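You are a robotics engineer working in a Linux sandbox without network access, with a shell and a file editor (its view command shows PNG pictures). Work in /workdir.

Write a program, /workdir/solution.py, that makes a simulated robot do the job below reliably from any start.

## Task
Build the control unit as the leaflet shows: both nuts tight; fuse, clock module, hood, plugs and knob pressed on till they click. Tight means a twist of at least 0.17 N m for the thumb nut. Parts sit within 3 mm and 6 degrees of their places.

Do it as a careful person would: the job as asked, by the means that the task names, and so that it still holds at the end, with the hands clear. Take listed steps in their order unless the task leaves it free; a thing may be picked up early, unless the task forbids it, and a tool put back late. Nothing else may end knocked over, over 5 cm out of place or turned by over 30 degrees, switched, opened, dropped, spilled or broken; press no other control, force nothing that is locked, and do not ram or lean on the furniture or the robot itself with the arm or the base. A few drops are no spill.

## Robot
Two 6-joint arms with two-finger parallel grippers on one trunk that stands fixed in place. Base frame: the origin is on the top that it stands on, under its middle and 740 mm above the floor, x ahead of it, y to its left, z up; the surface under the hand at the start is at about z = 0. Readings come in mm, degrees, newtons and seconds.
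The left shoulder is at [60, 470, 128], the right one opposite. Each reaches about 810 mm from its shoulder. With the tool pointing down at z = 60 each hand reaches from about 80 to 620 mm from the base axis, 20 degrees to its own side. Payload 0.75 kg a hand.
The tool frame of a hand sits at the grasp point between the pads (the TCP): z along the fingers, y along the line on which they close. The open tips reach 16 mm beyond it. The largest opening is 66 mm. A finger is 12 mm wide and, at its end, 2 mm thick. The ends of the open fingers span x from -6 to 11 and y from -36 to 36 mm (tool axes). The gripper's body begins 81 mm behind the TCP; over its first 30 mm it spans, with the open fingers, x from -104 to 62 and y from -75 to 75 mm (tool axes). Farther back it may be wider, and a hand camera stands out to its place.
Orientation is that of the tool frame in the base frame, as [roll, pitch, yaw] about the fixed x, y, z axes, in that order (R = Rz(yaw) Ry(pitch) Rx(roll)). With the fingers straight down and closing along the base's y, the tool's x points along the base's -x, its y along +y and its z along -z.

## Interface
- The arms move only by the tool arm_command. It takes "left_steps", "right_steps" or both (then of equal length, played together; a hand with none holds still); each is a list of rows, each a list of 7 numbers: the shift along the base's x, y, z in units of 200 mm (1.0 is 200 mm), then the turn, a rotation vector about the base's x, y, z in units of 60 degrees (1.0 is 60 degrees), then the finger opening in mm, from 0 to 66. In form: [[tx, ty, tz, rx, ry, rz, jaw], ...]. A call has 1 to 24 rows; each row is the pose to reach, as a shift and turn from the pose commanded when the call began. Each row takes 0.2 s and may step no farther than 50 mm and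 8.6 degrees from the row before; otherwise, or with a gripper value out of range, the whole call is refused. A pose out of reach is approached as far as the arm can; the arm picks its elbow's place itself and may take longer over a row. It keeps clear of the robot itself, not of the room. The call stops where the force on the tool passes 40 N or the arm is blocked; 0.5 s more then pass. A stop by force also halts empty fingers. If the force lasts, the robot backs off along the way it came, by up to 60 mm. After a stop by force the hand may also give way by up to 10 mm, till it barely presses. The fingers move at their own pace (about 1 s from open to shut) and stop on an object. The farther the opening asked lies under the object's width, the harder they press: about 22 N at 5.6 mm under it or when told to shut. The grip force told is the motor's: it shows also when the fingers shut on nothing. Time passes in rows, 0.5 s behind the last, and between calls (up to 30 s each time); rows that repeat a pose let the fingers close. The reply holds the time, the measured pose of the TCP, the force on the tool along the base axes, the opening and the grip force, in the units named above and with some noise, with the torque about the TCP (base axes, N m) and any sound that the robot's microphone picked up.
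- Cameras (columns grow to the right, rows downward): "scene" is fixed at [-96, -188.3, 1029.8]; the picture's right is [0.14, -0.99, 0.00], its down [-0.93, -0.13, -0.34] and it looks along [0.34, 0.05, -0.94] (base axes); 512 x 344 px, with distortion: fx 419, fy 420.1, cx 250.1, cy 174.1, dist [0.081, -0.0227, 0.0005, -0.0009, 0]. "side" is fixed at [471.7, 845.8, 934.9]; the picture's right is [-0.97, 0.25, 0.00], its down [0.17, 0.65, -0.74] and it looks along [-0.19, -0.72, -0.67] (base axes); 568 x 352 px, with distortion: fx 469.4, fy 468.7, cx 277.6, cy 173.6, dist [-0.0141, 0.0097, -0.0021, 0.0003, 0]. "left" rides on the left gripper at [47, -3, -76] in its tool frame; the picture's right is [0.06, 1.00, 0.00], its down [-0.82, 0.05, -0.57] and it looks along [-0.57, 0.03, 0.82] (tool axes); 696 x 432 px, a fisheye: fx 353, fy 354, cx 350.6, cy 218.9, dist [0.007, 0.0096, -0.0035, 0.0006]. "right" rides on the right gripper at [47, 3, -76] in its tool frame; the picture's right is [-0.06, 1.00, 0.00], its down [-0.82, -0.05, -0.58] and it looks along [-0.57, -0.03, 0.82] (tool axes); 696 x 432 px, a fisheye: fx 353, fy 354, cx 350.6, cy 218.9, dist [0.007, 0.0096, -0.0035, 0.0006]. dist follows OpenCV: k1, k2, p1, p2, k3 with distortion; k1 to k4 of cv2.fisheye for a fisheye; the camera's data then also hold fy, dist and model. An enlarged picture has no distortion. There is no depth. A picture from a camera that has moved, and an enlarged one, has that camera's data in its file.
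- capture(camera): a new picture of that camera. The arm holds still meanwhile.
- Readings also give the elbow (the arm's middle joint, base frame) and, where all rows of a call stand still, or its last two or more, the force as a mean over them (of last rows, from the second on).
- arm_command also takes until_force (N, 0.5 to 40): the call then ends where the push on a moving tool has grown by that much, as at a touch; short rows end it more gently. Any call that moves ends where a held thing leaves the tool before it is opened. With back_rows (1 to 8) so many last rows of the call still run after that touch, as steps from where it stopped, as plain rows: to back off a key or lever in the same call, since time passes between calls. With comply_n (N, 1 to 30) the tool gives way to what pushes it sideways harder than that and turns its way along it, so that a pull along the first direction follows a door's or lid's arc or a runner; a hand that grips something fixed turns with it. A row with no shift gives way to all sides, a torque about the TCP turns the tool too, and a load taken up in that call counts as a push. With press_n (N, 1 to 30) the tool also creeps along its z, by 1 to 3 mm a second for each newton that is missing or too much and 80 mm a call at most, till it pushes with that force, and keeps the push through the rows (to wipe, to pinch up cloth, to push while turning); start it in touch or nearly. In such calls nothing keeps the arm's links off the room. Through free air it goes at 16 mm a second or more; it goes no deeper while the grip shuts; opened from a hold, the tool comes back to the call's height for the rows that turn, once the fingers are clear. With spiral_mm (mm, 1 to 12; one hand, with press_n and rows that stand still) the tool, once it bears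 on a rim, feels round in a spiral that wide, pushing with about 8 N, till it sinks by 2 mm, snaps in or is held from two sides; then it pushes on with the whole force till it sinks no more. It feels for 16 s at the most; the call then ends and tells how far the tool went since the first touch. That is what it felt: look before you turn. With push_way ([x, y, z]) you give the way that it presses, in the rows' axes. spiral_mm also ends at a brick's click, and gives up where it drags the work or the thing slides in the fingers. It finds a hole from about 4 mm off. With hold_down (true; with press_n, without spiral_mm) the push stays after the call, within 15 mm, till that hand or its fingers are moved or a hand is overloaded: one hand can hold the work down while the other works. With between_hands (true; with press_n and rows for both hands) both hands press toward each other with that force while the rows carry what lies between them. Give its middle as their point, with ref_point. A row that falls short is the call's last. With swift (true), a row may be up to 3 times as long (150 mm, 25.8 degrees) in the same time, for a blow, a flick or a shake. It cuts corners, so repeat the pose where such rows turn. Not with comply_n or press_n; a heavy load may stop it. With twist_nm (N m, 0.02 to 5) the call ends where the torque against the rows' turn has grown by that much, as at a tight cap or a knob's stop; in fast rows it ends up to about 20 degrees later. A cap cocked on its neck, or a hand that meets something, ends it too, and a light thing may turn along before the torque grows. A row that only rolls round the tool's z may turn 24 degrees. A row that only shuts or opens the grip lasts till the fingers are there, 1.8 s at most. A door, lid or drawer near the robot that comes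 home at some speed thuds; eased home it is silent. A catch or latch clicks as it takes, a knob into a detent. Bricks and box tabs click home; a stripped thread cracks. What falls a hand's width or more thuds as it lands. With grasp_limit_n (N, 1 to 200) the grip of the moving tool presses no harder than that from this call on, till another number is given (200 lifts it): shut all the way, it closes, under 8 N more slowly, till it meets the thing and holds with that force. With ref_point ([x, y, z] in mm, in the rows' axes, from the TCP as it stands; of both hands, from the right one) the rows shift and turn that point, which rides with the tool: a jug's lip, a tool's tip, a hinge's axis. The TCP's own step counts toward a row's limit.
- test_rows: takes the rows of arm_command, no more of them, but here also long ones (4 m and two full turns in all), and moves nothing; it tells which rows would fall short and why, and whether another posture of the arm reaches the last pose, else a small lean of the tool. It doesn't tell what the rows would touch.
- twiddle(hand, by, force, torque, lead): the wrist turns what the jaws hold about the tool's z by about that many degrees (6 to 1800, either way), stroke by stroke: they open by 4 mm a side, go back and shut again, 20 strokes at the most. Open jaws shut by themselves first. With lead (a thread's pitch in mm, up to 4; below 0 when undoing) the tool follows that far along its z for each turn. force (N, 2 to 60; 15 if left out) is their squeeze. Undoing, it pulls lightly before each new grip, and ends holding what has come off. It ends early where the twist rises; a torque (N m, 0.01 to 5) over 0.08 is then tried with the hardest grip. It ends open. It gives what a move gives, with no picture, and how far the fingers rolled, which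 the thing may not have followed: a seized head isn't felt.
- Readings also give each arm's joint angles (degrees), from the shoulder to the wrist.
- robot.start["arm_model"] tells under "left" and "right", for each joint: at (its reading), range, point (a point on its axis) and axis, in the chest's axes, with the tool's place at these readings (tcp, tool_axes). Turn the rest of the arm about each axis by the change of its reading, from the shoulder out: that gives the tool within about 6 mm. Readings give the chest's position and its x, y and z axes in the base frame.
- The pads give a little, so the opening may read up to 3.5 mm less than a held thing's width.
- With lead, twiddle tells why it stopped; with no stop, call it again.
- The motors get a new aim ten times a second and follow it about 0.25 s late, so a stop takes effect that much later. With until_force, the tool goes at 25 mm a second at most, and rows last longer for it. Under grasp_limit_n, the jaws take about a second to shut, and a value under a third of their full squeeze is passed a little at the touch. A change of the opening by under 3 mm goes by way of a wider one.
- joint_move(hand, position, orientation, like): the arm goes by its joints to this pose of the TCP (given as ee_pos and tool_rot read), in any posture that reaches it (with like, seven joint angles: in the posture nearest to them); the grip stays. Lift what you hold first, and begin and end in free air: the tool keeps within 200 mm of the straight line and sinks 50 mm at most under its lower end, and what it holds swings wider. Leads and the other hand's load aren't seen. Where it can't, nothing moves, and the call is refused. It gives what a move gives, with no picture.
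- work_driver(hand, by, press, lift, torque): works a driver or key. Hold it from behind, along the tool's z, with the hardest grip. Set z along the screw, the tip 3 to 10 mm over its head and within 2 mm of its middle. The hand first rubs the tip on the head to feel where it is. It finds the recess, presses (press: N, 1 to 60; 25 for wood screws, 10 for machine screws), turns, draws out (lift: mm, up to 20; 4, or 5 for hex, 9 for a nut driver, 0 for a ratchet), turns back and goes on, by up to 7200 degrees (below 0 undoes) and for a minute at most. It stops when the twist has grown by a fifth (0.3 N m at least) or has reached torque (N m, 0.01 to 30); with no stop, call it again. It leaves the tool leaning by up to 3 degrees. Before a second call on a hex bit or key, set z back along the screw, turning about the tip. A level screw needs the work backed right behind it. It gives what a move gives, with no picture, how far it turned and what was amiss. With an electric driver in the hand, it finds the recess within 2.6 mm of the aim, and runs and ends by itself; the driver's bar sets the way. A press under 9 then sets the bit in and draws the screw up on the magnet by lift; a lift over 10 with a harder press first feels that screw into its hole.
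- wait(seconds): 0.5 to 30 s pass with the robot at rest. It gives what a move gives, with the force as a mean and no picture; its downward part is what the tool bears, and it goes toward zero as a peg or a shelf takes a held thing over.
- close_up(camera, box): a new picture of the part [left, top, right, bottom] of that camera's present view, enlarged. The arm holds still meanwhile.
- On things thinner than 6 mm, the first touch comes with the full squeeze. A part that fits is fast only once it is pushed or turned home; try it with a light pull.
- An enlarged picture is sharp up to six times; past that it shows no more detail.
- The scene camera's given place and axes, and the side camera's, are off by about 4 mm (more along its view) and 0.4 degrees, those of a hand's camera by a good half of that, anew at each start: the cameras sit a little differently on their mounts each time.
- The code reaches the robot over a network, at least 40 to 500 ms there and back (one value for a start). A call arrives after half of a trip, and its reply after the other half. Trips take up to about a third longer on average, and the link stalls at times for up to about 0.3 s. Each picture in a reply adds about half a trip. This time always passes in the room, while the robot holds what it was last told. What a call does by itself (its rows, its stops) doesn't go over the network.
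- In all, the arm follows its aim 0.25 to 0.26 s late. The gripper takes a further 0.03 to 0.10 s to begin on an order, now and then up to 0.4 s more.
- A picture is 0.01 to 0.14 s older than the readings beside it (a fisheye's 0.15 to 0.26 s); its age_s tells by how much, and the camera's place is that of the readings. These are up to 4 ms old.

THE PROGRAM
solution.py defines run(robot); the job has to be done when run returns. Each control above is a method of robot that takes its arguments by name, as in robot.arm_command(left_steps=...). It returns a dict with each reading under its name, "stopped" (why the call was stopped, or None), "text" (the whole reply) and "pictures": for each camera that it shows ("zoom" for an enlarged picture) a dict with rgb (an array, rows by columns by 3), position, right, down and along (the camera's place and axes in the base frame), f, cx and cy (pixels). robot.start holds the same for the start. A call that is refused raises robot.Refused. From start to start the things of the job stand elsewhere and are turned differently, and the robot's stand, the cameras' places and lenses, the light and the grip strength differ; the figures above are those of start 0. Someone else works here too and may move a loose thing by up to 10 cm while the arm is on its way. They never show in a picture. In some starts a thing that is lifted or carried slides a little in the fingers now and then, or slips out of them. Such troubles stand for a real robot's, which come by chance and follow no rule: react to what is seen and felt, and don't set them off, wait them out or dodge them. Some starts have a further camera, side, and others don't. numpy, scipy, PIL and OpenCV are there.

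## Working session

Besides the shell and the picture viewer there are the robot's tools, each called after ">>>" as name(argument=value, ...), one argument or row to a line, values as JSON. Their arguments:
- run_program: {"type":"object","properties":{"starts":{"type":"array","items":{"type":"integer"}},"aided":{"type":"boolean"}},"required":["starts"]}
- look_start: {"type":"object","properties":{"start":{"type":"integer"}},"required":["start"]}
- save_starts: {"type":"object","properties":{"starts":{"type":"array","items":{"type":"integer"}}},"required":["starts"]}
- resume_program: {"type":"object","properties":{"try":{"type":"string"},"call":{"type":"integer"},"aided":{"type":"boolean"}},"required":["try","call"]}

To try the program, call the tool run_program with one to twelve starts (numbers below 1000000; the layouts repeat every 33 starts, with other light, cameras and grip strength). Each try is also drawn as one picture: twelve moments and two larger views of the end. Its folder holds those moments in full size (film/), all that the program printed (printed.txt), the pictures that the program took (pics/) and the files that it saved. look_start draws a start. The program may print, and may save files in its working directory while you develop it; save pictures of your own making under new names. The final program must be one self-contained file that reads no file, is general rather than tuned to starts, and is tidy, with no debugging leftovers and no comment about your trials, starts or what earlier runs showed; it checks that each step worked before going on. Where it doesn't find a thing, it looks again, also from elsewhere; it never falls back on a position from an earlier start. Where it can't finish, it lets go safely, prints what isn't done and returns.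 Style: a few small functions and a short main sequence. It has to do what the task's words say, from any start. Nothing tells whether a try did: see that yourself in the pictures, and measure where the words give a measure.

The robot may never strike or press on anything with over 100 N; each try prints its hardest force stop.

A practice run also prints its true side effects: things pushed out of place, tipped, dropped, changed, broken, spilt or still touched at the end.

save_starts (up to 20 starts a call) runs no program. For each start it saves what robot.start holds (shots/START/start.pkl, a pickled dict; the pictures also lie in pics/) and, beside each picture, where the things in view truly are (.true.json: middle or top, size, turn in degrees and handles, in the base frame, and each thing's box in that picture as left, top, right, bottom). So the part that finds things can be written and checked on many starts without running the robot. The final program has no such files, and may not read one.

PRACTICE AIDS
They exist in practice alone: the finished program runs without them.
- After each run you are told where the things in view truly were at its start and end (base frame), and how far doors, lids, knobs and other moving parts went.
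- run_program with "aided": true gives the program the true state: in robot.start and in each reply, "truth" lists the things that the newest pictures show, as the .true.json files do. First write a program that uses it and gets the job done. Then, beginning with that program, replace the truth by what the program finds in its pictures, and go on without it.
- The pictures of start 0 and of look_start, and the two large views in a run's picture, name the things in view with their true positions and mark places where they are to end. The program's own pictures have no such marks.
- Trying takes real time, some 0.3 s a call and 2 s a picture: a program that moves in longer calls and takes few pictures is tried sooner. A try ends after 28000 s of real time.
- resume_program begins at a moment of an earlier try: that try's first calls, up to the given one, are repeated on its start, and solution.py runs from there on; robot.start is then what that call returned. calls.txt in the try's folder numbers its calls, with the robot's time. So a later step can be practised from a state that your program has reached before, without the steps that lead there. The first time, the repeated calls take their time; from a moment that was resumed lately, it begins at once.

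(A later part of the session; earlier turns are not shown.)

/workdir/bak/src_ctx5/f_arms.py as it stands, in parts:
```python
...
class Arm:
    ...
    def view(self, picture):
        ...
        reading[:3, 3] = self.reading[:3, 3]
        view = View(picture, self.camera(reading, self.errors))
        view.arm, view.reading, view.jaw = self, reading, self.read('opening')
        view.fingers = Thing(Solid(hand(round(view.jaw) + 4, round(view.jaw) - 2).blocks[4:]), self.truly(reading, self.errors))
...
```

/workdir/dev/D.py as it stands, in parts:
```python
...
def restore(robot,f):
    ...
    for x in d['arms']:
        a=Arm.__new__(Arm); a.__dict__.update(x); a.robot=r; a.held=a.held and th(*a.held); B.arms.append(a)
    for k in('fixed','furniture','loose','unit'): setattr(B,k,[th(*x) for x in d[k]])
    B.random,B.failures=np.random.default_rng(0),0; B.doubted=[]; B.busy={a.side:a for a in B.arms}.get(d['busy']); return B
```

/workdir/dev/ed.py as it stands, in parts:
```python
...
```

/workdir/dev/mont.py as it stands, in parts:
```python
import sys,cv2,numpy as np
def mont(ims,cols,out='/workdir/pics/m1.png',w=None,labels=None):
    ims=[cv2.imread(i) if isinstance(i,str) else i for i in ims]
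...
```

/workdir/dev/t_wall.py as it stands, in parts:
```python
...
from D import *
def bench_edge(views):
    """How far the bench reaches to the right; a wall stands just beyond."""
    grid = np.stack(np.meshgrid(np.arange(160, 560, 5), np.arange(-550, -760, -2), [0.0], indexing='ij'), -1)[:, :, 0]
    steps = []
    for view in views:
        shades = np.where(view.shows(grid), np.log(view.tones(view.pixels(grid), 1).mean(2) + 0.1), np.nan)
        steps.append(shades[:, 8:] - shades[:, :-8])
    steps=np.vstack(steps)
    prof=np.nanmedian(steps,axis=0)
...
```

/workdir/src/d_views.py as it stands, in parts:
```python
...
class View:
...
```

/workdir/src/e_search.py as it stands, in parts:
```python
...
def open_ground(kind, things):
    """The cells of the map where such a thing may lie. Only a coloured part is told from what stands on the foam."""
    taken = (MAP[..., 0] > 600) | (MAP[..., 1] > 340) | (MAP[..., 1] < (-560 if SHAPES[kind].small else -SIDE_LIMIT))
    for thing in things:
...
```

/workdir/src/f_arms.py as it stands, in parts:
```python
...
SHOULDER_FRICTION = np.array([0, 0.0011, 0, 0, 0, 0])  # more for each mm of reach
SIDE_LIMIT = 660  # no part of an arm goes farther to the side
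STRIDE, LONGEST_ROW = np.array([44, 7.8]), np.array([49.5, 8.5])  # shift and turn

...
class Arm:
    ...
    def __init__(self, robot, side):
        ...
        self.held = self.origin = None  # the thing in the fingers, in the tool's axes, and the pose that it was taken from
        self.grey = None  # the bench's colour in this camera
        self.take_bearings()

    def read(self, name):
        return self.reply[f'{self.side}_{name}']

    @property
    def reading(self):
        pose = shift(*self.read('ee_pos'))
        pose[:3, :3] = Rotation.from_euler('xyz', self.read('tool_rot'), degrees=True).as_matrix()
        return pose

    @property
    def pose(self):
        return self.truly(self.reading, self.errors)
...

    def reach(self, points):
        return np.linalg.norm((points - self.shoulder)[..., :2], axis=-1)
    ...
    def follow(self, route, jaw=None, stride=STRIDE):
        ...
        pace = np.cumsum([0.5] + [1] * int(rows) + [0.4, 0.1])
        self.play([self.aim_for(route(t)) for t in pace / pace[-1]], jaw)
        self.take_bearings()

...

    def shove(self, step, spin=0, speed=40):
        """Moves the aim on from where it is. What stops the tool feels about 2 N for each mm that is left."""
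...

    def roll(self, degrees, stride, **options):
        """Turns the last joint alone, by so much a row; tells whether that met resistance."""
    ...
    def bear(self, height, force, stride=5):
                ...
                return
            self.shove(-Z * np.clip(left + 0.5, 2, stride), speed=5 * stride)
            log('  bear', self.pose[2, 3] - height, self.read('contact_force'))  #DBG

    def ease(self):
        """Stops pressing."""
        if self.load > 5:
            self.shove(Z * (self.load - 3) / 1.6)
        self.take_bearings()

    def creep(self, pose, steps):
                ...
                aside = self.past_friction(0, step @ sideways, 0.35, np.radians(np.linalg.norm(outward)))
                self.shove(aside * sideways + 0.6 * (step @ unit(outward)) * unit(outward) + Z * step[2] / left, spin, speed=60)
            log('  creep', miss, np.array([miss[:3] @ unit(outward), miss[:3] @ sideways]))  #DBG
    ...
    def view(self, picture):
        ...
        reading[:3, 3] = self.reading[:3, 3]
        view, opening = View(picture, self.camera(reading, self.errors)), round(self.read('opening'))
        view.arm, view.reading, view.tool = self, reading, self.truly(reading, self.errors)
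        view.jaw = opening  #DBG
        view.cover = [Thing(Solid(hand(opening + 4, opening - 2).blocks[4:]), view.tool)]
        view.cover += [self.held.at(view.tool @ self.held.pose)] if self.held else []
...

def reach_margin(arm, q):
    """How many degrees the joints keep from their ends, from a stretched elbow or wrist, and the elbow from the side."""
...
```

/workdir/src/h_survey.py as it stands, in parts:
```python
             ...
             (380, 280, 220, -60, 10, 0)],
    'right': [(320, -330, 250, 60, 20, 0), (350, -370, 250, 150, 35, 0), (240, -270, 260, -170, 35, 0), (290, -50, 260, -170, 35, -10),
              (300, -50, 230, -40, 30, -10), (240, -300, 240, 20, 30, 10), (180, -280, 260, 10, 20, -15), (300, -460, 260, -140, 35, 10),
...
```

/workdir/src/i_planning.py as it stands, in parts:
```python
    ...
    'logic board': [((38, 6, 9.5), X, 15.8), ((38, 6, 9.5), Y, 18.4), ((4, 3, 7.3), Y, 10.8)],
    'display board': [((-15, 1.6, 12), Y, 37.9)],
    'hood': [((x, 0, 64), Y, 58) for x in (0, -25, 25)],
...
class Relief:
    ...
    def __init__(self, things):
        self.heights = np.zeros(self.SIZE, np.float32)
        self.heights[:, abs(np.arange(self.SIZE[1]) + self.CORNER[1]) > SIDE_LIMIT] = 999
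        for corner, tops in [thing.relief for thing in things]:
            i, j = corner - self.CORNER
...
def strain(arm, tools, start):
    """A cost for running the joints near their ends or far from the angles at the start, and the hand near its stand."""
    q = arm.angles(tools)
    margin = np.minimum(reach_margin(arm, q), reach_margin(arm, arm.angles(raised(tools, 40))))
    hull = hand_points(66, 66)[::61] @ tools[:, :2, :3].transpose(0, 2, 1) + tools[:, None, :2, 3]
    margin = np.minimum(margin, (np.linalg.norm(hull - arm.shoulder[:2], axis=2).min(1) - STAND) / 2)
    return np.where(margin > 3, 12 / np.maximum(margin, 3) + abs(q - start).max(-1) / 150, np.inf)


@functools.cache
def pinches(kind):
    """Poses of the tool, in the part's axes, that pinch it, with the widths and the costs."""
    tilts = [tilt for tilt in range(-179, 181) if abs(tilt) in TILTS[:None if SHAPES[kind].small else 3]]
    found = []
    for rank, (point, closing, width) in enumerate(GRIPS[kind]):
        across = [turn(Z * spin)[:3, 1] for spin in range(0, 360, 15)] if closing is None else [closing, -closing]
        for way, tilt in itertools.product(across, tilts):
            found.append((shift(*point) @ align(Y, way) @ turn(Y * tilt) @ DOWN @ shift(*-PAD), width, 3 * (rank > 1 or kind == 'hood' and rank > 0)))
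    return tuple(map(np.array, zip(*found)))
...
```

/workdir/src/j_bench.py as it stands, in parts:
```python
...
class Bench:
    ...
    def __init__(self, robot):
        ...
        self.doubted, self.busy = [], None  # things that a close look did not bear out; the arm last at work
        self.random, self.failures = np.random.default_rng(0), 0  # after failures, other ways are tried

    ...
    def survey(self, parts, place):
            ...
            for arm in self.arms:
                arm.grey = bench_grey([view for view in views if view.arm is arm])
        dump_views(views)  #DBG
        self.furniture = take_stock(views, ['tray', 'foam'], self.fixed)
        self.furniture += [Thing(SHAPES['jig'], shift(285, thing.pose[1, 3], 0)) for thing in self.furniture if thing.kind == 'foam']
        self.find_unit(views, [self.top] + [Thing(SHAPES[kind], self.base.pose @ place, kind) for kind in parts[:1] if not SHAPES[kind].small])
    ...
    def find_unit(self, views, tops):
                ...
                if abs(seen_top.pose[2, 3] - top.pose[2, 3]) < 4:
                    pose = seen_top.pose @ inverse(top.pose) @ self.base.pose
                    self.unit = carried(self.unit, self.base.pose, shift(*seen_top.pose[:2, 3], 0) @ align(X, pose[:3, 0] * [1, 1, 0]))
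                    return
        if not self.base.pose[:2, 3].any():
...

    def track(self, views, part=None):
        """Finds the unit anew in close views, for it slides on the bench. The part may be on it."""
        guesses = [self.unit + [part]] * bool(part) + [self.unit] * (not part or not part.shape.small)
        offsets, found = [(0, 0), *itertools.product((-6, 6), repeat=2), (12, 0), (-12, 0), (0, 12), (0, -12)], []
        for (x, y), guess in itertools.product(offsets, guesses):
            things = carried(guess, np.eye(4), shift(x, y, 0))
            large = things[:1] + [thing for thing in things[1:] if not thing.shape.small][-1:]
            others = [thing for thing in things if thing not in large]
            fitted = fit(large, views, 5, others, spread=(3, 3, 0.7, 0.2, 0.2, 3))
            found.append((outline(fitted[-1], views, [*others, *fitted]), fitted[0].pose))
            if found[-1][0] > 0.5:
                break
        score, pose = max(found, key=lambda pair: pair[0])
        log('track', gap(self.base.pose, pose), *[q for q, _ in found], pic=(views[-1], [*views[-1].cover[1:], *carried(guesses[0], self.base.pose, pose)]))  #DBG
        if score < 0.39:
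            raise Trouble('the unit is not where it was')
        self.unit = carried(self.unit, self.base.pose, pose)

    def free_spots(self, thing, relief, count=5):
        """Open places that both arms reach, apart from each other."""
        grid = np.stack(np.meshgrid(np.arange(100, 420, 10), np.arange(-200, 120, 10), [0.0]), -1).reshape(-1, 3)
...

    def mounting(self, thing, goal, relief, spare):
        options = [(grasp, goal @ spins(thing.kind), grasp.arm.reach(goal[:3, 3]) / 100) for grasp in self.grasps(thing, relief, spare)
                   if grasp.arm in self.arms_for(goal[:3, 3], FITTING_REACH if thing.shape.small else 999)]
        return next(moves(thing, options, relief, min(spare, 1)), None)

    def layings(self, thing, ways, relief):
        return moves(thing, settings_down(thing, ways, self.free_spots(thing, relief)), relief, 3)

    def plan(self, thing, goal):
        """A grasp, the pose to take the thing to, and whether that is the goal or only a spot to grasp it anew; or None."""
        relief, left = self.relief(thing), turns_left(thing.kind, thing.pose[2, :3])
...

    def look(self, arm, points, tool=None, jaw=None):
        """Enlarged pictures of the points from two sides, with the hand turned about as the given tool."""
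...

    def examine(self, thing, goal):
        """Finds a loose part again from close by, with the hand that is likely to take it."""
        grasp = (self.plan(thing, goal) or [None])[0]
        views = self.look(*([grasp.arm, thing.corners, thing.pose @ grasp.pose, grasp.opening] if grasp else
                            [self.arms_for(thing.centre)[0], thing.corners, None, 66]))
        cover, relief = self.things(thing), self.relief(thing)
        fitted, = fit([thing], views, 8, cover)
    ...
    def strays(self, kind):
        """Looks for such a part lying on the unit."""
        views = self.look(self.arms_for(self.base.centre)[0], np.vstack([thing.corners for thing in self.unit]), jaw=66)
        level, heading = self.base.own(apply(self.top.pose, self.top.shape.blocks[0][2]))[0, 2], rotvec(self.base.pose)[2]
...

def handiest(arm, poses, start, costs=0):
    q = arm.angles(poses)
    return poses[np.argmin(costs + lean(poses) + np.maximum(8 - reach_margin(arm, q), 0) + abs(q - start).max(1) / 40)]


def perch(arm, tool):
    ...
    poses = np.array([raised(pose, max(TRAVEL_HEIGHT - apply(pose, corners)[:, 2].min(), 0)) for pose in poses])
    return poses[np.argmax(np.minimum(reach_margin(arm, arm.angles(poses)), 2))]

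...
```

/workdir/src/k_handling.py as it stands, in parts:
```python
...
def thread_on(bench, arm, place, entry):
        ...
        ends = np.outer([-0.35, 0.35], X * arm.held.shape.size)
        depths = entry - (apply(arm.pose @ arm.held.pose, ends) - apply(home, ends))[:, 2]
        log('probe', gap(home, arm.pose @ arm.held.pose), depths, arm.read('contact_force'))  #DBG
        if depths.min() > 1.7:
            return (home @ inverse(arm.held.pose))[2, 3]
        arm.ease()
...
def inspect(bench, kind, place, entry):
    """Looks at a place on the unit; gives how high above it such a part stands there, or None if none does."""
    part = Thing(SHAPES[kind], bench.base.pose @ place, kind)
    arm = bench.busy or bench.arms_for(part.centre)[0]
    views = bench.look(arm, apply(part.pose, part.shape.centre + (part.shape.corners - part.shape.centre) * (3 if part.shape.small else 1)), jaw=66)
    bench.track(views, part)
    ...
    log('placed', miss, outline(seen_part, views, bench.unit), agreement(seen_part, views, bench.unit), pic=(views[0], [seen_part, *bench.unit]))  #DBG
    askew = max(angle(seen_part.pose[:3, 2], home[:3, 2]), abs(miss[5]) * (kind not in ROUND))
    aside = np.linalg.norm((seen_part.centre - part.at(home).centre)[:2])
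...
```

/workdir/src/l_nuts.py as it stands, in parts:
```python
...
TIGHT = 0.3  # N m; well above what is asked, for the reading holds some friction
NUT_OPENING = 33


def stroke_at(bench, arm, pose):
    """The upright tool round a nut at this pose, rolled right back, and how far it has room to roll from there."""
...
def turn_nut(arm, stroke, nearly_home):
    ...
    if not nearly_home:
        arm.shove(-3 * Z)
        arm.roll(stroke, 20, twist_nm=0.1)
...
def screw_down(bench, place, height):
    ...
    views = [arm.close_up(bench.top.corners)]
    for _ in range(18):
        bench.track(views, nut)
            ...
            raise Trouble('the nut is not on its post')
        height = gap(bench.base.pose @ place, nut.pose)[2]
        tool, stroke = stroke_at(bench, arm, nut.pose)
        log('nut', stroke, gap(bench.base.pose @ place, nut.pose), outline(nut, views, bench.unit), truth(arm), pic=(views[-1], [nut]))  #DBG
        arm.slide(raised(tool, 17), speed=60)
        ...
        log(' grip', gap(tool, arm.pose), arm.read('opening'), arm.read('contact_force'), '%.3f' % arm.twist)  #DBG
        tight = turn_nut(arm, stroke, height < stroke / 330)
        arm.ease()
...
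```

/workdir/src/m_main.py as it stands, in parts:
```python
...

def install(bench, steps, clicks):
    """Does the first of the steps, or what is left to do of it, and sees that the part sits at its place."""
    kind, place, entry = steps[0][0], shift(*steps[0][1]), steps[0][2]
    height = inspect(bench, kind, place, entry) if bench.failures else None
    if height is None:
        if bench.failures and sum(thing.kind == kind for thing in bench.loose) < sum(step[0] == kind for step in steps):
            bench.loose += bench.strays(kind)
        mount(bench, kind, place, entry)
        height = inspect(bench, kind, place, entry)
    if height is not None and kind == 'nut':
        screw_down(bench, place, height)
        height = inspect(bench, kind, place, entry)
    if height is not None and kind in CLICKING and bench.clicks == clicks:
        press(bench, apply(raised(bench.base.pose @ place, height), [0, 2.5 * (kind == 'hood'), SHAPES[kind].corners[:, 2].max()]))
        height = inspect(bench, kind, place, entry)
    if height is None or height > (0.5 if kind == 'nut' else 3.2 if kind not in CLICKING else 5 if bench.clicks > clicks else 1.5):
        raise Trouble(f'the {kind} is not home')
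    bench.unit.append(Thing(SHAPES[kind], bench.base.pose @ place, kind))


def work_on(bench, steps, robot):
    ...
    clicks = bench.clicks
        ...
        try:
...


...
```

```bash
cd /workdir; for s in 1 3 4 7 8 10; do echo "== $s"; grep -h "snap\|^placed\|^checkpoint\|TROUBLE" runs/023_start$s/log.txt | sed 's/  */ /g; s/\[p[0-9]*\]//; s/call.*//; s/\*\* heard: //' | awk '/checkpoint 11/{f=1} f' | tr '\n' '|' | cut -c1-700; echo; done
python3 - <<'E'
import sys; sys.path[:0]=['/workdir/dev']
from D import *
a=Arm(FakeRobot(0),'right')
def ext(q):
    T=forward(a.shoulder,q); return a.shoulder[1]+300*np.sin(np.radians(q[1]))*np.sin(np.radians(q[0])), apply(T,hand(66,66).corners)[:,1].min()
for st in SURVEY['right']+[PARKED['right']]:
    T=tool_pose(st[:3],*st[3:]); q=a.angles(T); print(st,q.round(0),np.round(ext(q)))
E
```

```text
== 1
checkpoint 11 | snap|placed [ 0. -0. 0.1 0. 0. 0. ] 0.75 0.74 |checkpoint 12 | snap|placed [ 0.6 0.5 1.5 0. -0.1 1. ] 0.78 0.66 |checkpoint 13 | snap|placed [ 0.5 1. 0.8 0.3 -0.6 0.3] 0.83 0.69 |checkpoint 14 | snap|placed [ 0.3 0.2 1.1 -0.8 -0.7 -3.8] 0.81 0.68 |checkpoint 15 |

== 3
checkpoint 11 | snap|placed [-0.2 -0.1 -0. -0.1 0.1 -0. ] 0.80 0.79 |checkpoint 12 | snap|placed [-0.3 0.3 2.7 -0.6 -1.3 0.4] 0.76 0.59 |checkpoint 13 | snap|placed [ 0.6 0.5 13. 1.9 -4.7 2.4] 0.63 0.47 |TROUBLE orange plug: the orange plug is not home|placed [-0.9 -1.6 2.4 -2.3 -0.3 0.1] 0.78 0.65 |checkpoint 14 | snap|placed [ 0.9 1.4 -0.2 4.1 -2.3 -0.8] 0.52 0.30 |checkpoint 15 |

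== 4
checkpoint 11 | snap|placed [ 0.1 -0.2 0.1 -0.1 -0. 0. ] 0.74 0.73 |checkpoint 12 | snap|placed [ 0.3 -0.4 -1.2 -1.2 -0. -0.6] 0.66 0.53 |checkpoint 13 | snap|placed [-0.6 -0.7 -1.3 -0.8 1.8 -0.6] 0.71 0.59 |checkpoint 14 | snap|placed [-0.2 -0.3 0.3 0.3 -1.4 2.5] 0.70 0.57 |checkpoint 15 |

== 7
checkpoint 11 | snap|placed [-0.1 -0.2 0.1 -0.1 0.1 -0. ] 0.76 0.74 |checkpoint 12 | snap|placed [ 0. -1. 0.6 -1.1 -1.3 0.3] 0.75 0.61 |checkpoint 13 | snap|placed [ 0.5 -1.4 -0. -1.7 -0.8 -0.9] 0.64 0.52 |checkpoint 14 |TROUBLE knob: the knob does not go in|placed [-5.7 3.4 7.7 -6.4 -0.6 0.6] 0.13 0.04 | snap|placed [ 0.9 -0.6 0.1 -0.3 -1.4 3.4] 0.66 0.46 |checkpoint 15 |

== 8
checkpoint 11 | snap|placed [-0. -0.1 -0. -0.1 0. -0. ] 0.68 0.67 |checkpoint 12 | snap|placed [-0.3 -0.6 -0.2 0.7 -0.5 1.1] 0.69 0.59 |checkpoint 13 | snap|placed [ 0. -0.5 1.1 3.2 -0.9 0.5] 0.78 0.65 |checkpoint 14 | snap|placed [-0.1 -0.5 1.1 0.6 -0.1 -1.2] 0.79 0.68 |checkpoint 15 |

== 10
checkpoint 11 | snap|placed [ 0.2 0. 0.1 -0. -0.2 0. ] 0.70 0.69 |checkpoint 12 | snap|placed [-1.9 -1. 1.7 -2.1 1.7 -0.5] 0.65 0.53 |checkpoint 13 | snap|placed [-1.2 -0.7 1.2 -1.5 2.4 0.1] 0.76 0.66 |checkpoint 14 |TROUBLE knob: the knob is not where it was|placed [-3.1 4.2 1. -2.8 14.2 0.6] 0.14 0.06 | snap|placed [-0.5 -0. 0.7 -0.2 -1.3 -0. ] 0.72 0.57 |checkpoint 15 |

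(320, -330, 250, 60, 20, 0) [ 34.  -1.  89.  -9. 110. -28.] [-473. -369.]
(350, -370, 250, 150, 35, 0) [  39.  -21.  114.  -34.   76. -105.] [-539. -429.]
(240, -270, 260, -170, 35, 0) [  70.  -32.  120.  -31.   75. -117.] [-619. -362.]
(290, -50, 260, -170, 35, -10) [  72.    6.   84.  -28.   67. -109.] [-440. -153.]
(300, -50, 230, -40, 30, -10) [ 48.  32.  48.  31. 108.  99.] [-350. -169.]
(240, -300, 240, 20, 30, 10) [ 32.  -5.  99.  16. 113.  12.] [-483. -381.]
(180, -280, 260, 10, 20, -15) [ 54. -10.  99.   4. 116.  48.] [-512. -336.]
(300, -460, 260, -140, 35, 10) [-17. -42. 126.  26.  70. 116.] [-410. -584.]
(400, -380, 240, -120, 30, 10) [  4. -18. 112.  22.  62. 115.] [-476. -532.]
(300, -380, 230, 20, 0, 0) [ 21. -20. 110.   0.  90.   1.] [-505. -463.]
```

```bash
cd /workdir; cat > dev/t_cover.py <<'E'
import sys; sys.path[:0]=['/workdir/dev']
from D import *
R=FakeRobot(0); arms={s:Arm(R,s) for s in('left','right')}
def ext(a,q):
    T=forward(a.shoulder,q); return a.shoulder[1]+300*np.sin(np.radians(q[1]))*np.sin(np.radians(q[0])), apply(T,hand(66,66).corners)[:,1].min()
G=np.stack(np.meshgrid(np.arange(560,20,-40),np.arange(300,-640,-40),[10.],indexing='ij'),-1)[:,:,0]
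def cover(S):
    n=0
    for side,sts in S.items():
        a=arms[side]
        for st in sts:
            T=tool_pose(st[:3],*st[3:]); v=View(a.lens,T@a.mount); F=Thing(Solid(hand(70,64).blocks[4:]),T)
            n=n+(v.shows(G)&~F.hides(G.reshape(-1,3),v.eye).reshape(G.shape[:2])&(unit(v.eye-G)[...,2]>0.72))
    return n
new=dict(SURVEY); r=list(SURVEY['right'])
r[1]=(380,-370,250,150,35,0); r[2]=(270,-240,250,-170,15,0); r[7]=(300,-440,260,-140,35,10); new['right']=r
for a,b in zip(cover(SURVEY),cover(new)): print(''.join('%x'%x for x in a),' ',''.join('%x'%x for x in b))
a=arms['right']; qs=[a.angles(tool_pose(st[:3],*st[3:])) for st in [PARKED['right']]+r+[PARKED['right']]]
for p,q in zip(qs,qs[1:]): print(q.round(0),np.round(ext(a,q)),np.min([ext(a,p+t*(q-p)) for t in np.linspace(0,1,21)],axis=0).round(0))
for s in range(20):
    a=Arm(FakeRobot(s),'right'); p=a.wanted; print(np.min([ext(a,p+t*(qs[0]-p)) for t in np.linspace(0,1,21)],axis=0).round(0),end='')
E
python3 dev/t_cover.py
```

```text
345333221112322222322111   345333221112322222332110
456445533224444223343211   456445533224334223343310
577888865555454554554431   577888865555454643444432
6679baa87898788885555432   6679baa86787678774445332
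5699bba9aba9aab986665532   5699bba99a9899a876665422
5689abaa7a89aaa986665433   5689abba7a89baa986664433
457678988aa9b99765552443   457678a88aaab99766663443
4437799a98a9899763543332   443779aa98ba899755654432
234449aa8877677654543321   234449ba9977677553543321
245446988865556555334421   245446a99865446554434421
255687789776755555433321   255687789777754555333321
226766678887754454433320   226766678887744444233320
235666656667764444222200   235666656667764443222100
234666633456443221110000   234666633456443221000000
[ 34.  -1.  89.  -9. 110. -28.] [-473. -369.] [-505. -463.]
[  35.  -17.  110.  -33.   73. -108.] [-520. -429.] [-520. -429.]
[  54.  -16.  104.  -11.   81. -135.] [-539. -327.] [-539. -429.]
[  72.    6.   84.  -28.   67. -109.] [-440. -153.] [-539. -327.]
[ 48.  32.  48.  31. 108.  99.] [-350. -169.] [-440. -169.]
[ 32.  -5.  99.  16. 113.  12.] [-483. -381.] [-483. -381.]
[ 54. -10.  99.   4. 116.  48.] [-512. -336.] [-512. -381.]
[ -9. -43. 127.  22.  67. 124.] [-437. -564.] [-529. -564.]
[  4. -18. 112.  22.  62. 115.] [-476. -532.] [-476. -564.]
[ 21. -20. 110.   0.  90.   1.] [-505. -463.] [-505. -533.]
[-505. -463.][-506. -463.][-507. -463.][-505. -463.][-505. -463.][-506. -463.][-505. -463.][-505. -463.][-518. -463.][-505. -463.][-505. -463.][-506. -463.][-505. -463.][-505. -463.][-505. -463.][-509. -463.][-505. -463.][-505. -504.][-507. -463.][-505. -525.]
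```

```bash
cd /workdir; cat > /tmp/e1.py <<'E'
import sys; sys.path[:0]=['/workdir/dev']
from ed import *
f='src/b_shapes.py'
sub(f,'''@functools.cache
def hand_points(''','''@functools.cache
def fingers(opening):
    return Solid(hand(opening + 4, opening - 2).blocks[4:])


@functools.cache
def hand_points(''')

f='src/e_search.py'
sub(f,"(MAP[..., 1] < (-560 if SHAPES[kind].small else -SIDE_LIMIT))","(MAP[..., 1] < (-560 if SHAPES[kind].small else -660))")

f='src/f_arms.py'
sub(f,"SIDE_LIMIT = 660  # no part of an arm goes farther to the side\n","STIFFNESS = np.array([85, 82, 87, 20, 21, 20])  # of the joints, in N m for each radian\n")
sub(f,"""        self.grey = None  # the bench's colour in this camera
""","""        self.grey = None  # the bench's colour in this camera
        self.edge = -585  # the y of the bench's right edge, the nearest possible till it is seen; a wall stands just beyond
        self.push = 0  # the downward force that the aim allows for
""")
sub(f,"""        self.play([self.aim_for(route(t)) for t in pace / pace[-1]], jaw)
""","""        self.push = 0
        self.play([self.aim_for(route(t)) for t in pace / pace[-1]], jaw)
""")
between(f,"    def shove(","    def roll(",'''    def shove(self, step, speed=40):
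        """Moves the aim on from where it is. What stops the tool feels about 1.5 N for each mm that is left."""
        pace = np.cumsum([0.5] + [1] * int(np.linalg.norm(step[:3]) / speed / 0.2) + [0.4, 0.1, 0])
        self.play([nudged(self.aim, t * step) for t in pace / pace[-1]])

    def sink(self, depth, push, speed=40):
        """Lowers the aim, and moves it aside by as much as the joints give way sideways under that push."""
        step, self.push = (self.push - push) * self.give, push
        self.shove(np.r_[step[:2], -depth, step[3:]], speed)

''')
sub(f,'''    def reach(self, points):''','''    @property
    def give(self):
        """The step by which the tool gives way for each newton that pushes it up."""
        q = joints(self.shoulder, self.reading)
        slopes = np.array([gap(self.reading, forward(self.shoulder, q + degree)) for degree in np.eye(6)])
        return slopes.T @ (slopes[:, 2] / STIFFNESS) * np.degrees(1) ** 2 / 1000

    def reach(self, points):''')
sub(f,"""            self.shove(-Z * np.clip(left + 0.5, 2, stride), speed=5 * stride)
            log('  bear', self.pose[2, 3] - height, self.read('contact_force'))  #DBG""","""            depth, before = np.clip(left + 0.5, 2, stride), self.pose  #DBG
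            depth = np.clip(left + 0.5, 2, stride)
            self.sink(depth, (self.load - 3 + min(depth, 5) / self.give[2]) * (self.load > 5), 5 * stride)
            log('  bear', self.pose[2, 3] - height, self.read('contact_force'), gap(before, self.pose)[:2])  #DBG""")
sub(f,"""        if self.load > 5:
            self.shove(Z * (self.load - 3) / 1.6)
""","""        if self.load > 5 or self.push:
            self.sink((3 - self.load) * self.give[2], 0)
""")
sub(f,"self.shove(aside * sideways + 0.6 * (step @ unit(outward)) * unit(outward) + Z * step[2] / left, spin, speed=60)",
"self.shove(np.r_[aside * sideways + 0.6 * (step @ unit(outward)) * unit(outward) + Z * step[2] / left, spin * Z], 60)")
sub(f,"""        view, opening = View(picture, self.camera(reading, self.errors)), round(self.read('opening'))
""","""        view = View(picture, self.camera(reading, self.errors))
""")
sub(f,"view.jaw = opening  #DBG","view.jaw = round(self.read('opening'))  #DBG")
sub(f,"Thing(Solid(hand(opening + 4, opening - 2).blocks[4:]), view.tool)","Thing(fingers(round(self.read('opening'))), view.tool)")
between(f,"def reach_margin(",None,'''def leeway(arm, tools):
    """How many degrees the joints keep from their ends, and, at 4 mm for a degree, hand and elbow from the wall."""
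    q = arm.angles(tools)
    elbow = arm.shoulder[1] + 300 * np.sin(np.radians(q[..., 1])) * np.sin(np.radians(q[..., 0]))
    outermost = (tools[..., 1, :3] @ hand(66, 66).corners.T).min(-1) + tools[..., 1, 3]
    wall = np.minimum(outermost + 20, elbow - 25) - arm.edge
    return np.minimum(np.minimum(q - JOINT_RANGE[:, 0], JOINT_RANGE[:, 1] - q).min(-1), wall / 4)
''')

f='src/g_calibration.py'
open(f,'a').write('''

def bench_edge(views):
    """The y at which the bench ends on the right: there its grey gives way to the wall's."""
    grid = np.stack(np.mgrid[160:560:5, -550:-760:-2, 0:1], -1)[:, :, 0]
    shades = np.vstack([np.where(view.shows(grid), np.log(view.tones(view.pixels(grid), 1).mean(2) + 0.1), np.nan) for view in views])
    return grid[0, 4:-4, 1][np.nanargmax(abs(np.nanmedian(shades[:, 8:] - shades[:, :-8], axis=0)))]
''')

f='src/h_survey.py'
sub(f,"(350, -370, 250, 150, 35, 0), (240, -270, 260, -170, 35, 0)","(380, -370, 250, 150, 35, 0), (290, -230, 250, -170, 15, 0)")
sub(f,"(300, -460, 260, -140, 35, 10)","(300, -440, 260, -140, 35, 10)")

f='src/i_planning.py'
sub(f,"'display board': [((-15, 1.6, 12), Y, 37.9)],","'display board': [((-15, 1.6, 12), Y, 37.9), ((-16, -10, 12), X, 31.6), ((-15, 14, 12), X, 26)],")
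sub(f,"        self.heights[:, abs(np.arange(self.SIZE[1]) + self.CORNER[1]) > SIDE_LIMIT] = 999\n","")
sub(f,"""    q = arm.angles(tools)
    margin = np.minimum(reach_margin(arm, q), reach_margin(arm, arm.angles(raised(tools, 40))))
""","""    margin = np.minimum(leeway(arm, tools), leeway(arm, raised(tools, 40)))
""")
sub(f,"abs(q - start).max(-1) / 150","abs(arm.angles(tools) - start).max(-1) / 150")
sub(f,"3 * (rank > 1 or kind == 'hood' and rank > 0)","3 * (rank > 1 or rank > 0 and kind in ('hood', 'display board'))")

f='src/j_bench.py'
sub(f,"""                arm.grey = bench_grey([view for view in views if view.arm is arm])
""","""                arm.grey = bench_grey([view for view in views if view.arm is arm])
            self.arms[1].edge = bench_edge([view for view in views if view.arm is self.arms[1]])
            log('edge', self.arms[1].edge)  #DBG
""")
between(f,"    def track(","    def free_spots(",'''    def track(self, views, part=None):
        """Finds the unit anew in close views, for it slides on the bench. The part may be on it."""
        guesses = [self.unit + [part]] * bool(part) + [self.unit] * (not part or not part.shape.small)
        offsets = sorted(itertools.product((0, -8, 8), (0, -8, 8), (0, -6, 6)), key=np.linalg.norm)
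        found = []
        for (x, y, spin), guess in itertools.product(offsets, guesses):
            things = carried(guess, self.base.pose, levelled(self.base.pose) @ shift(x, y, 0) @ turn(Z * spin))
            large = things[:1] + [thing for thing in things[1:] if not thing.shape.small][-1:]
            others = [thing for thing in things if thing not in large]
            fitted = fit(large, views, 5, others, spread=(3, 3, 0.7, 0.2, 0.2, 3))
            found.append((outline(fitted[-1], views, [*others, *fitted]), fitted[0].pose))
            if found[-1][0] > 0.6:
                break
        score, pose = max(found, key=lambda pair: pair[0])
        log('track', gap(self.base.pose, pose), pose[2, 3], len(found), found[0][0], score, pic=(views[-1], [*views[-1].cover[1:], *carried(guesses[0], self.base.pose, pose)]))  #DBG
        if score < (0.33 if len(self.unit) == 1 else 0.42):
            raise Trouble('the unit is not where it was')
        self.unit = carried(self.unit, self.base.pose, pose)

''')
sub(f,"""                    pose = seen_top.pose @ inverse(top.pose) @ self.base.pose
                    self.unit = carried(self.unit, self.base.pose, shift(*seen_top.pose[:2, 3], 0) @ align(X, pose[:3, 0] * [1, 1, 0]))
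""","""                    self.unit = carried(self.unit, self.base.pose, levelled(seen_top.pose))
""")
sub(f,'''def handiest(arm, poses, start, costs=0):
    q = arm.angles(poses)
    return poses[np.argmin(costs + lean(poses) + np.maximum(8 - reach_margin(arm, q), 0) + abs(q - start).max(1) / 40)]
''','''def levelled(pose):
    """The pose, set flat on the bench."""
    return shift(*pose[:2, 3], 0) @ turn(Z * np.degrees(np.arctan2(pose[1, 0], pose[0, 0])))


def handiest(arm, poses, start, costs=0):
    margin = leeway(arm, poses)
    cramped = np.maximum(8 - margin, 0) + 5 * np.maximum(-margin, 0)
    return poses[np.argmin(costs + lean(poses) + cramped + abs(arm.angles(poses) - start).max(1) / 40)]
''')
sub(f,"np.minimum(reach_margin(arm, arm.angles(poses)), 2)","np.minimum(leeway(arm, poses), 2)")
between(f,"    def mounting(","    def layings(",'''    def mounting(self, thing, goal, relief, spare):
        """The best grasp and pose for putting the thing at its goal; the camera should see it from above there."""
        poses, options = goal @ spins(thing.kind), []
        for grasp in self.grasps(thing, relief, spare):
            if grasp.arm in self.arms_for(goal[:3, 3], FITTING_REACH if thing.shape.small else 999):
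                sight = angle((poses @ grasp.pose)[:, :3, :3] @ (grasp.arm.mount[:3, 3] - PAD), Z)
                options.append((grasp, poses, grasp.arm.reach(goal[:3, 3]) / 100 + np.maximum(sight - 50, 0) / 3))
        return next(moves(thing, options, relief, min(spare, 1)), None)

''')
between(f,"    def look(","    def examine(",'''    def look(self, arm, points, tool=None, jaw=66):
        """Enlarged pictures of the points from two sides, past the fingers, with the hand turned about as the given tool."""
        middle, size, views = (points.min(0) + points.max(0)) / 2, np.ptp(points, axis=0).max(), []
        height, core = max(TRAVEL_HEIGHT + 18, points[:, 2].max() + 0.5 * size), (points + middle) / 2
        start = arm.wanted if tool is None else arm.angles(tool)
        stations = np.array(list(itertools.product(range(0, 360, 15), (0, -12, 12), (10, -15, 90))))
        for side in (45, -45):
            poses = np.array([tool_pose([*middle[:2], height], heading, pitch) @ shift(back, side, 0) for heading, pitch, back in stations])
            hidden = [fingers(round(jaw)).hides(apply(inverse(pose), core), arm.mount[:3, 3]).mean() for pose in poses]
            costs = abs(stations[:, 2]) / 20 + 6 * np.array(hidden) + self.random.uniform(0, self.failures, len(poses))
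            self.go(arm, handiest(arm, poses, start, costs), jaw)
            views.append(arm.close_up(points, 1.2 + 25 / size))
        return views

''')
sub(f,"""        views = self.look(*([grasp.arm, thing.corners, thing.pose @ grasp.pose, grasp.opening] if grasp else
                            [self.arms_for(thing.centre)[0], thing.corners, None, 66]))
""","""        views = (self.look(grasp.arm, thing.corners, thing.pose @ grasp.pose, grasp.opening) if grasp else
                 self.look(self.arms_for(thing.centre)[0], thing.corners))
""")
sub(f,"np.vstack([thing.corners for thing in self.unit]), jaw=66)","np.vstack([thing.corners for thing in self.unit]))")

f='src/k_handling.py'
sub(f,"(3 if part.shape.small else 1)), jaw=66)","(3 if part.shape.small else 1)))")
sub(f,"""        depths = entry - (apply(arm.pose @ arm.held.pose, ends) - apply(home, ends))[:, 2]
        log('probe', gap(home, arm.pose @ arm.held.pose), depths, arm.read('contact_force'))  #DBG
        if depths.min() > 1.7:
""","""        misses = apply(arm.pose @ arm.held.pose, ends) - apply(home, ends)
        log('probe', gap(home, arm.pose @ arm.held.pose), entry - misses[:, 2], arm.read('contact_force'))  #DBG
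        if misses[:, 2].min() > entry + 6:
            raise Trouble(f'something is in the way of the {kind}')
        if misses[:, 2].max() < entry - 1.7 and np.linalg.norm(misses[:, :2].mean(0)) < 3:
""")
between(f,"    askew = max(",None,'''    if outline(seen_part, views, bench.unit) < 0.4 or agreement(seen_part, views, bench.unit) < 0.18:
        return None
    askew = max(angle(seen_part.pose[:3, 2], home[:3, 2]), abs(miss[5]) * (kind not in ROUND))
    if np.linalg.norm((seen_part.centre - part.at(home).centre)[:2]) < 2.7 and askew < (15 if part.shape.small else 4):
        return miss[2]
    bench.loose = [seen_part] + [thing for thing in bench.loose if np.linalg.norm(thing.centre - seen_part.centre) > 12]
''')
sub(f,'''gives how high above it such a part stands there, or None if none does."""''','''gives how high above it such a part stands, or None. One that is amiss counts as loose."""''')

f='src/l_nuts.py'
sub(f,"arm.shove(-3 * Z)","arm.sink(3, 0)")
sub(f,"for _ in range(18):","for _ in range(40):")
sub(f,'''def stroke_at(''','''def draw_near(bench):
    """Slides the unit a little if a post stands so far out that no hand could turn a nut on it."""
    def reach(pose):
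        return np.min([arm.reach(apply(pose, np.c_[POSTS, [0, 0]])) for arm in bench.arms], axis=0).max()

    def clear(step, spare):
        return all(around.clears(apply(nudged(start, share * step), swept), spare) for share in (0.5, 1))

    start, arm = bench.base.pose, bench.arms_for(bench.base.centre)[0]
    if reach(start) < NUT_REACH:
        return
    relief, around = bench.relief(), Relief(bench.fixed + bench.furniture + bench.loose)
    grips = [tool_pose((x, 0, 17), heading) for x in (0, -35, 35, -70, 70) for heading in (0, 180)]
    grips = np.array([grip for grip in grips if relief.clears(apply(start @ grip, hand_points(66, 66)), 2)])
    if not len(grips):
        return
    grip = inverse(start) @ handiest(arm, start @ grips, arm.wanted, abs(grips[:, 0, 3]) / 15)
    swept = np.vstack([apply(grip, hand_points(66, 66)), bench.base.shape.edges.points + Z])
    steps = [np.array([x, y, 0, 0, 0, spin]) for x, y in itertools.product(range(-40, 41, 8), repeat=2)
             for spin in range(-20, 21, 10) if np.hypot(x, y) < 43]
    steps = sorted([step for step in steps if reach(nudged(start, step)) < reach(start) - 8],
                   key=lambda step: max(reach(nudged(start, step)), NUT_REACH - 20) + np.linalg.norm(step) / 5)
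    step = next((step for spare, count in [(20, 30), (4, None)] for step in steps[:count] if clear(step, spare)), None)
    log('draw near', reach(start), step, grip[:3, 3], reach(nudged(start, step)) if step is not None else 0)  #DBG
    if step is None:
        return
    bench.track(bench.look(arm, bench.base.corners, start @ grip))
    tool, goal = bench.base.pose @ grip, nudged(bench.base.pose, step)
    bench.go(arm, raised(tool, 25))
    arm.creep(tool, 3)
    arm.grip(0)
    log('shut', gap(tool, arm.pose), arm.read('opening'))  #DBG
    if arm.read('opening') < 52:
        raise Trouble('the fingers missed the base')
    arm.slide(raised(goal @ grip, 3), speed=20)
    arm.bear(tool[2, 3] - 1, 5, 3)
    let_go(arm)
    bench.unit = carried(bench.unit, bench.base.pose, goal)


def stroke_at(''')
sub(f,"NUT_OPENING = 33\n","NUT_OPENING, NUT_REACH = 33, 520\n")
sub(f,"""        height = gap(bench.base.pose @ place, nut.pose)[2]
""","""        height = gap(bench.base.pose @ place, nut.pose)[2]
        bench.threaded |= height < 3
""")
sub(f,"tight = turn_nut(arm, stroke, height < stroke / 330)","tight = turn_nut(arm, stroke, height < stroke / 330)")

f='src/m_main.py'
between(f,"def install(","def run(",'''def install(bench, steps, clicks):
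    """Does the first of the steps, or what is left to do of it, and sees that the part sits at its place."""
    kind, place, entry = steps[0][0], shift(*steps[0][1]), steps[0][2]
    height = inspect(bench, kind, place, entry) if bench.failures else None
    if height is None and bench.clicks == clicks and not bench.threaded:
        if bench.failures and sum(thing.kind == kind for thing in bench.loose) < sum(step[0] == kind for step in steps):
            bench.loose += bench.strays(kind)
        if any(step[0] == 'nut' for step in steps) and not bench.failures:
            draw_near(bench)
        mount(bench, kind, place, entry)
        height = inspect(bench, kind, place, entry) if bench.clicks == clicks else 0
    if height is not None and kind in CLICKING and bench.clicks == clicks:
        press(bench, apply(raised(bench.base.pose @ place, height), [0, 2.5 * (kind == 'hood'), SHAPES[kind].corners[:, 2].max()]))
        height = inspect(bench, kind, place, entry)
    if kind == 'nut' and (height is not None or bench.threaded):
        screw_down(bench, place, height or 0)
    elif not (kind in CLICKING and bench.clicks > clicks) and (height is None or height > (1.5 if kind in CLICKING else 3.2)):
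        raise Trouble(f'the {kind} is not home')
    bench.unit.append(Thing(SHAPES[kind], bench.base.pose @ place, kind))


def work_on(bench, steps):
    """Tries the first of the steps till it is done, with a new look at the whole bench after each failure."""
    clicks, bench.threaded = bench.clicks, False
    for bench.failures in range(ATTEMPTS):
        try:
            if bench.failures or not bench.loose:
                free_hand(bench)
                bench.survey([step[0] for step in steps], shift(*steps[0][1]))
            install(bench, steps, clicks)
            return True
        except Exception as trouble:
            print(f'{steps[0][0]}: {trouble}')
            log('TROUBLE', f'{steps[0][0]}: {trouble}', '' if isinstance(trouble, Trouble) else 'CRASH ' + __import__('traceback').format_exc())  #DBG
            if bench.failures >= DEV_LIMIT: return False  #DBG
    return False


''')
sub(f,"work_on(bench, steps, robot):\n        steps.pop","work_on(bench, steps):\n        steps.pop")
sub(f,"except (Trouble, robot.Refused) as trouble:\n        print(trouble)","except Exception as trouble:\n        print(trouble)")
sub('src/j_bench.py',"""        self.random, self.failures =""","""        self.threaded = False  # whether the nut in work has been seen well down its thread
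        self.random, self.failures =""")
E
python3 /tmp/e1.py; grep -n "reach_margin\|SIDE_LIMIT\|shove(" src/*.py dev/D.py dev/t_plan.py dev/t_inv.py; python3 - <<'E'
import sys; sys.path[:0]=['/workdir/dev']
from D import *
a=Arm(FakeRobot(0),'right')
for pl,h,p in [((164,33,21),0,0),((112,-53,21),0,0),((250,-50,60),60,50),((250,-50,60),240,50),((250,-50,60),150,50)]:
    T=tool_pose(pl,h,p); a.reply=dict(a.reply); a.reply['right_ee_pos']=T[:3,3]; a.reply['right_tool_rot']=Rotation.from_matrix(T[:3,:3]).as_euler('xyz',degrees=True); print(a.give)
E
```

```text
src/f_arms.py:129:    def shove(self, step, speed=40):
src/f_arms.py:137:        self.shove(np.r_[step[:2], -depth, step[3:]], speed)
src/f_arms.py:179:                self.shove(np.r_[aside * sideways + 0.6 * (step @ unit(outward)) * unit(outward) + Z * step[2] / left, spin * Z], 60)
[ 0.32  1.63  4.09  0.53 -0.1  -0.  ]
[ 0.19  1.58  2.86  0.45 -0.05 -0.  ]
[ 5.28  8.98  4.73  0.28 -0.15  0.11]
[ 1.56  1.96  4.78  0.7  -0.48 -0.11]
[ 0.96  0.54  3.97  0.22 -0.42  0.01]
```

```bash
cd /workdir; cat > /tmp/e2.py <<'E'
import sys; sys.path[:0]=['/workdir/dev']
from ed import *
f='src/f_arms.py'
sub(f,"STIFFNESS = np.array([85, 82, 87, 20, 21, 20])  # of the joints, in N m for each radian","STIFFNESS = np.array([5000, 4700, 5000, 1100, 1200, 1100])  # of the joints, in N mm for each degree")
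sub(f,"slopes.T @ (slopes[:, 2] / STIFFNESS) * np.degrees(1) ** 2 / 1000","slopes.T @ (np.degrees(slopes[:, 2]) / STIFFNESS)")
f='src/m_main.py'
between(f,"def install(","def work_on(",'''def install(bench, steps, clicks):
    """Does the first of the steps, or what is left to do of it, and sees that the part sits at its place."""
    def clicked():
        return kind in CLICKING and bench.clicks > clicks

    kinds = [step[0] for step in steps]
    kind, place, entry = kinds[0], shift(*steps[0][1]), steps[0][2]
    height = inspect(bench, kind, place, entry) if bench.failures else None
    if height is None and not clicked() and not bench.threaded:
        if bench.failures and sum(thing.kind == kind for thing in bench.loose) < kinds.count(kind):
            bench.loose += bench.strays(kind)
        if 'nut' in kinds and not bench.failures:
            draw_near(bench)
        mount(bench, kind, place, entry)
        height = None if clicked() else inspect(bench, kind, place, entry)
    if height is not None and kind in CLICKING and not clicked():
        press(bench, apply(raised(bench.base.pose @ place, height), [0, 2.5 * (kind == 'hood'), SHAPES[kind].corners[:, 2].max()]))
        height = inspect(bench, kind, place, entry)
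    if kind == 'nut' and (height is not None or bench.threaded):
        screw_down(bench, place, height or 0)
    elif not clicked() and (height is None or height > (1.5 if kind in CLICKING else 3.2)):
        raise Trouble(f'the {kind} is not home')
    bench.unit.append(Thing(SHAPES[kind], bench.base.pose @ place, kind))


''')
sub('dev/D.py',"B.doubted=[];","B.doubted=[]; B.threaded=False;")
sub('dev/D.py',"a.__dict__.update(x);","a.edge,a.push=-638,0; a.__dict__.update(x);")
E
python3 /tmp/e2.py
cat > dev/build.py <<'E'
"""concatenates src/ into one file without the dev lines"""
import glob,re,sys,subprocess
text=''.join(open(f).read() for f in sorted(glob.glob('/workdir/src/[a-z]_*.py')))
text=''.join(l for l in text.splitlines(True) if not l.rstrip().endswith('#DBG'))
assert not re.search(r'\blog\(\'|heard\(|DEV_|truth|dump_views|checkpoint|\.dbg|dev_start|DBG',text)
out=sys.argv[1] if len(sys.argv)>1 else '/workdir/solution.py'
open(out,'w').write(text); compile(text,out,'exec'); print(len(text.splitlines()),'lines')
E
cat > dev/driver.py <<'E'
import sys; sys.path[:0]=['/workdir/dev']
import D,S
def run(robot):
    S.DEV_LIMIT=3; S.DEV_UNTIL=15
    S.run(D.Counted(robot))
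E
python3 dev/build.py /tmp/sol.py; python3 -m pyflakes /tmp/sol.py 2>&1 | head; python3 - <<'E'
import sys; sys.path[:0]=['/workdir/dev']
from D import *
import S,time
a=Arm(FakeRobot(0),'right')
for pl,h,p in [((164,33,21),0,0),((112,-53,21),0,0),((250,-50,60),60,50),((250,-50,60),240,50),((250,-50,60),150,50)]:
    T=tool_pose(pl,h,p); a.reply=dict(a.reply); a.reply['right_ee_pos']=T[:3,3]; a.reply['right_tool_rot']=Rotation.from_matrix(T[:3,:3]).as_euler('xyz',degrees=True); print(a.give)
class Stop(Exception): pass
S.log=lambda *a,**k: print(*a)
for n in (2,5):
    B=quick_bench(FakeRobot(n),n)
    def go(arm,pose,jaw=None): print('go',pose[:3,3].round(0),pose[:3,2].round(2)); raise Stop
    B.go=go; t=time.time()
    try: S.draw_near(B)
    except Stop: print(time.time()-t)
E
cat dev/t_plan.py
```

```text
1809 lines
python3.13: No module named pyflakes
[ 0.1   0.5   1.25  0.16 -0.03 -0.  ]
[ 0.06  0.48  0.87  0.14 -0.02 -0.  ]
[ 1.63  2.78  1.45  0.08 -0.05  0.03]
[ 0.48  0.6   1.46  0.21 -0.15 -0.03]
[ 0.3   0.17  1.22  0.07 -0.13  0.  ]
draw near 544.8752286600734 [-40  -8   0   0   0 -10] [ 0.  0. 17.] 503.6741741662171
go [356. -63. 159.] [ 0.  0. -1.]
0.7631793022155762
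draw near 551.8243053015644 None [ 0. -0. 17.] 0
import sys; sys.path[:0]=['/workdir/dev']
from D import *
for s in map(int,sys.argv[1:]):
    B=quick_bench(FakeRobot(s),s); out=[]; t0=time.time()
    for kind,p,_ in STEPS:
        goal=B.base.pose@shift(*p); c=[t for t in B.loose if t.kind==kind]; txt=kind[:2]+':'
        if not c: B.unit.append(Thing(SHAPES[kind],goal,kind)); continue
        t=c[0]
        for i in range(4):
            try: g,pose,final=B.plan(t,goal)
            except TypeError as e: txt+='FAIL'; break
            a,b=angle(-(t.pose@g.pose)[:3,2],Z),angle(-(pose@g.pose)[:3,2],Z)
            txt+=g.arm.side[0]+('%d/%d'%(a,b) if max(a,b)>9 else '')+('' if final else '>'); B.loose.remove(t); t=t.at(pose); B.loose.append(t)
            if final: break
        B.loose.remove(t); B.unit.append(t.at(goal)); out.append(txt)
    print(s,'%.0fs'%(time.time()-t0),' '.join(out),flush=True)
```

```bash
cd /workdir; python3 - <<'E'
import sys; sys.path[:0]=['/workdir/dev']
from ed import *
sub('src/f_arms.py',"gap(self.reading, forward(self.shoulder, q + degree))","gap(forward(self.shoulder, q), forward(self.shoulder, q + degree))")
from D import *
ims=[]
for n in (2,5):
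    B=quick_bench(FakeRobot(n),n); h=B.relief().heights[200:850,150:1200][::-1,::-1]
    im=cv2.applyColorMap(np.uint8(np.clip(h,0,60)*3.5+40*(h>0)),cv2.COLORMAP_JET); ims.append(im[:,200:950])
cv2.imwrite('pics/m1.png',np.hstack(ims))
E
```

```text
(no output)
```

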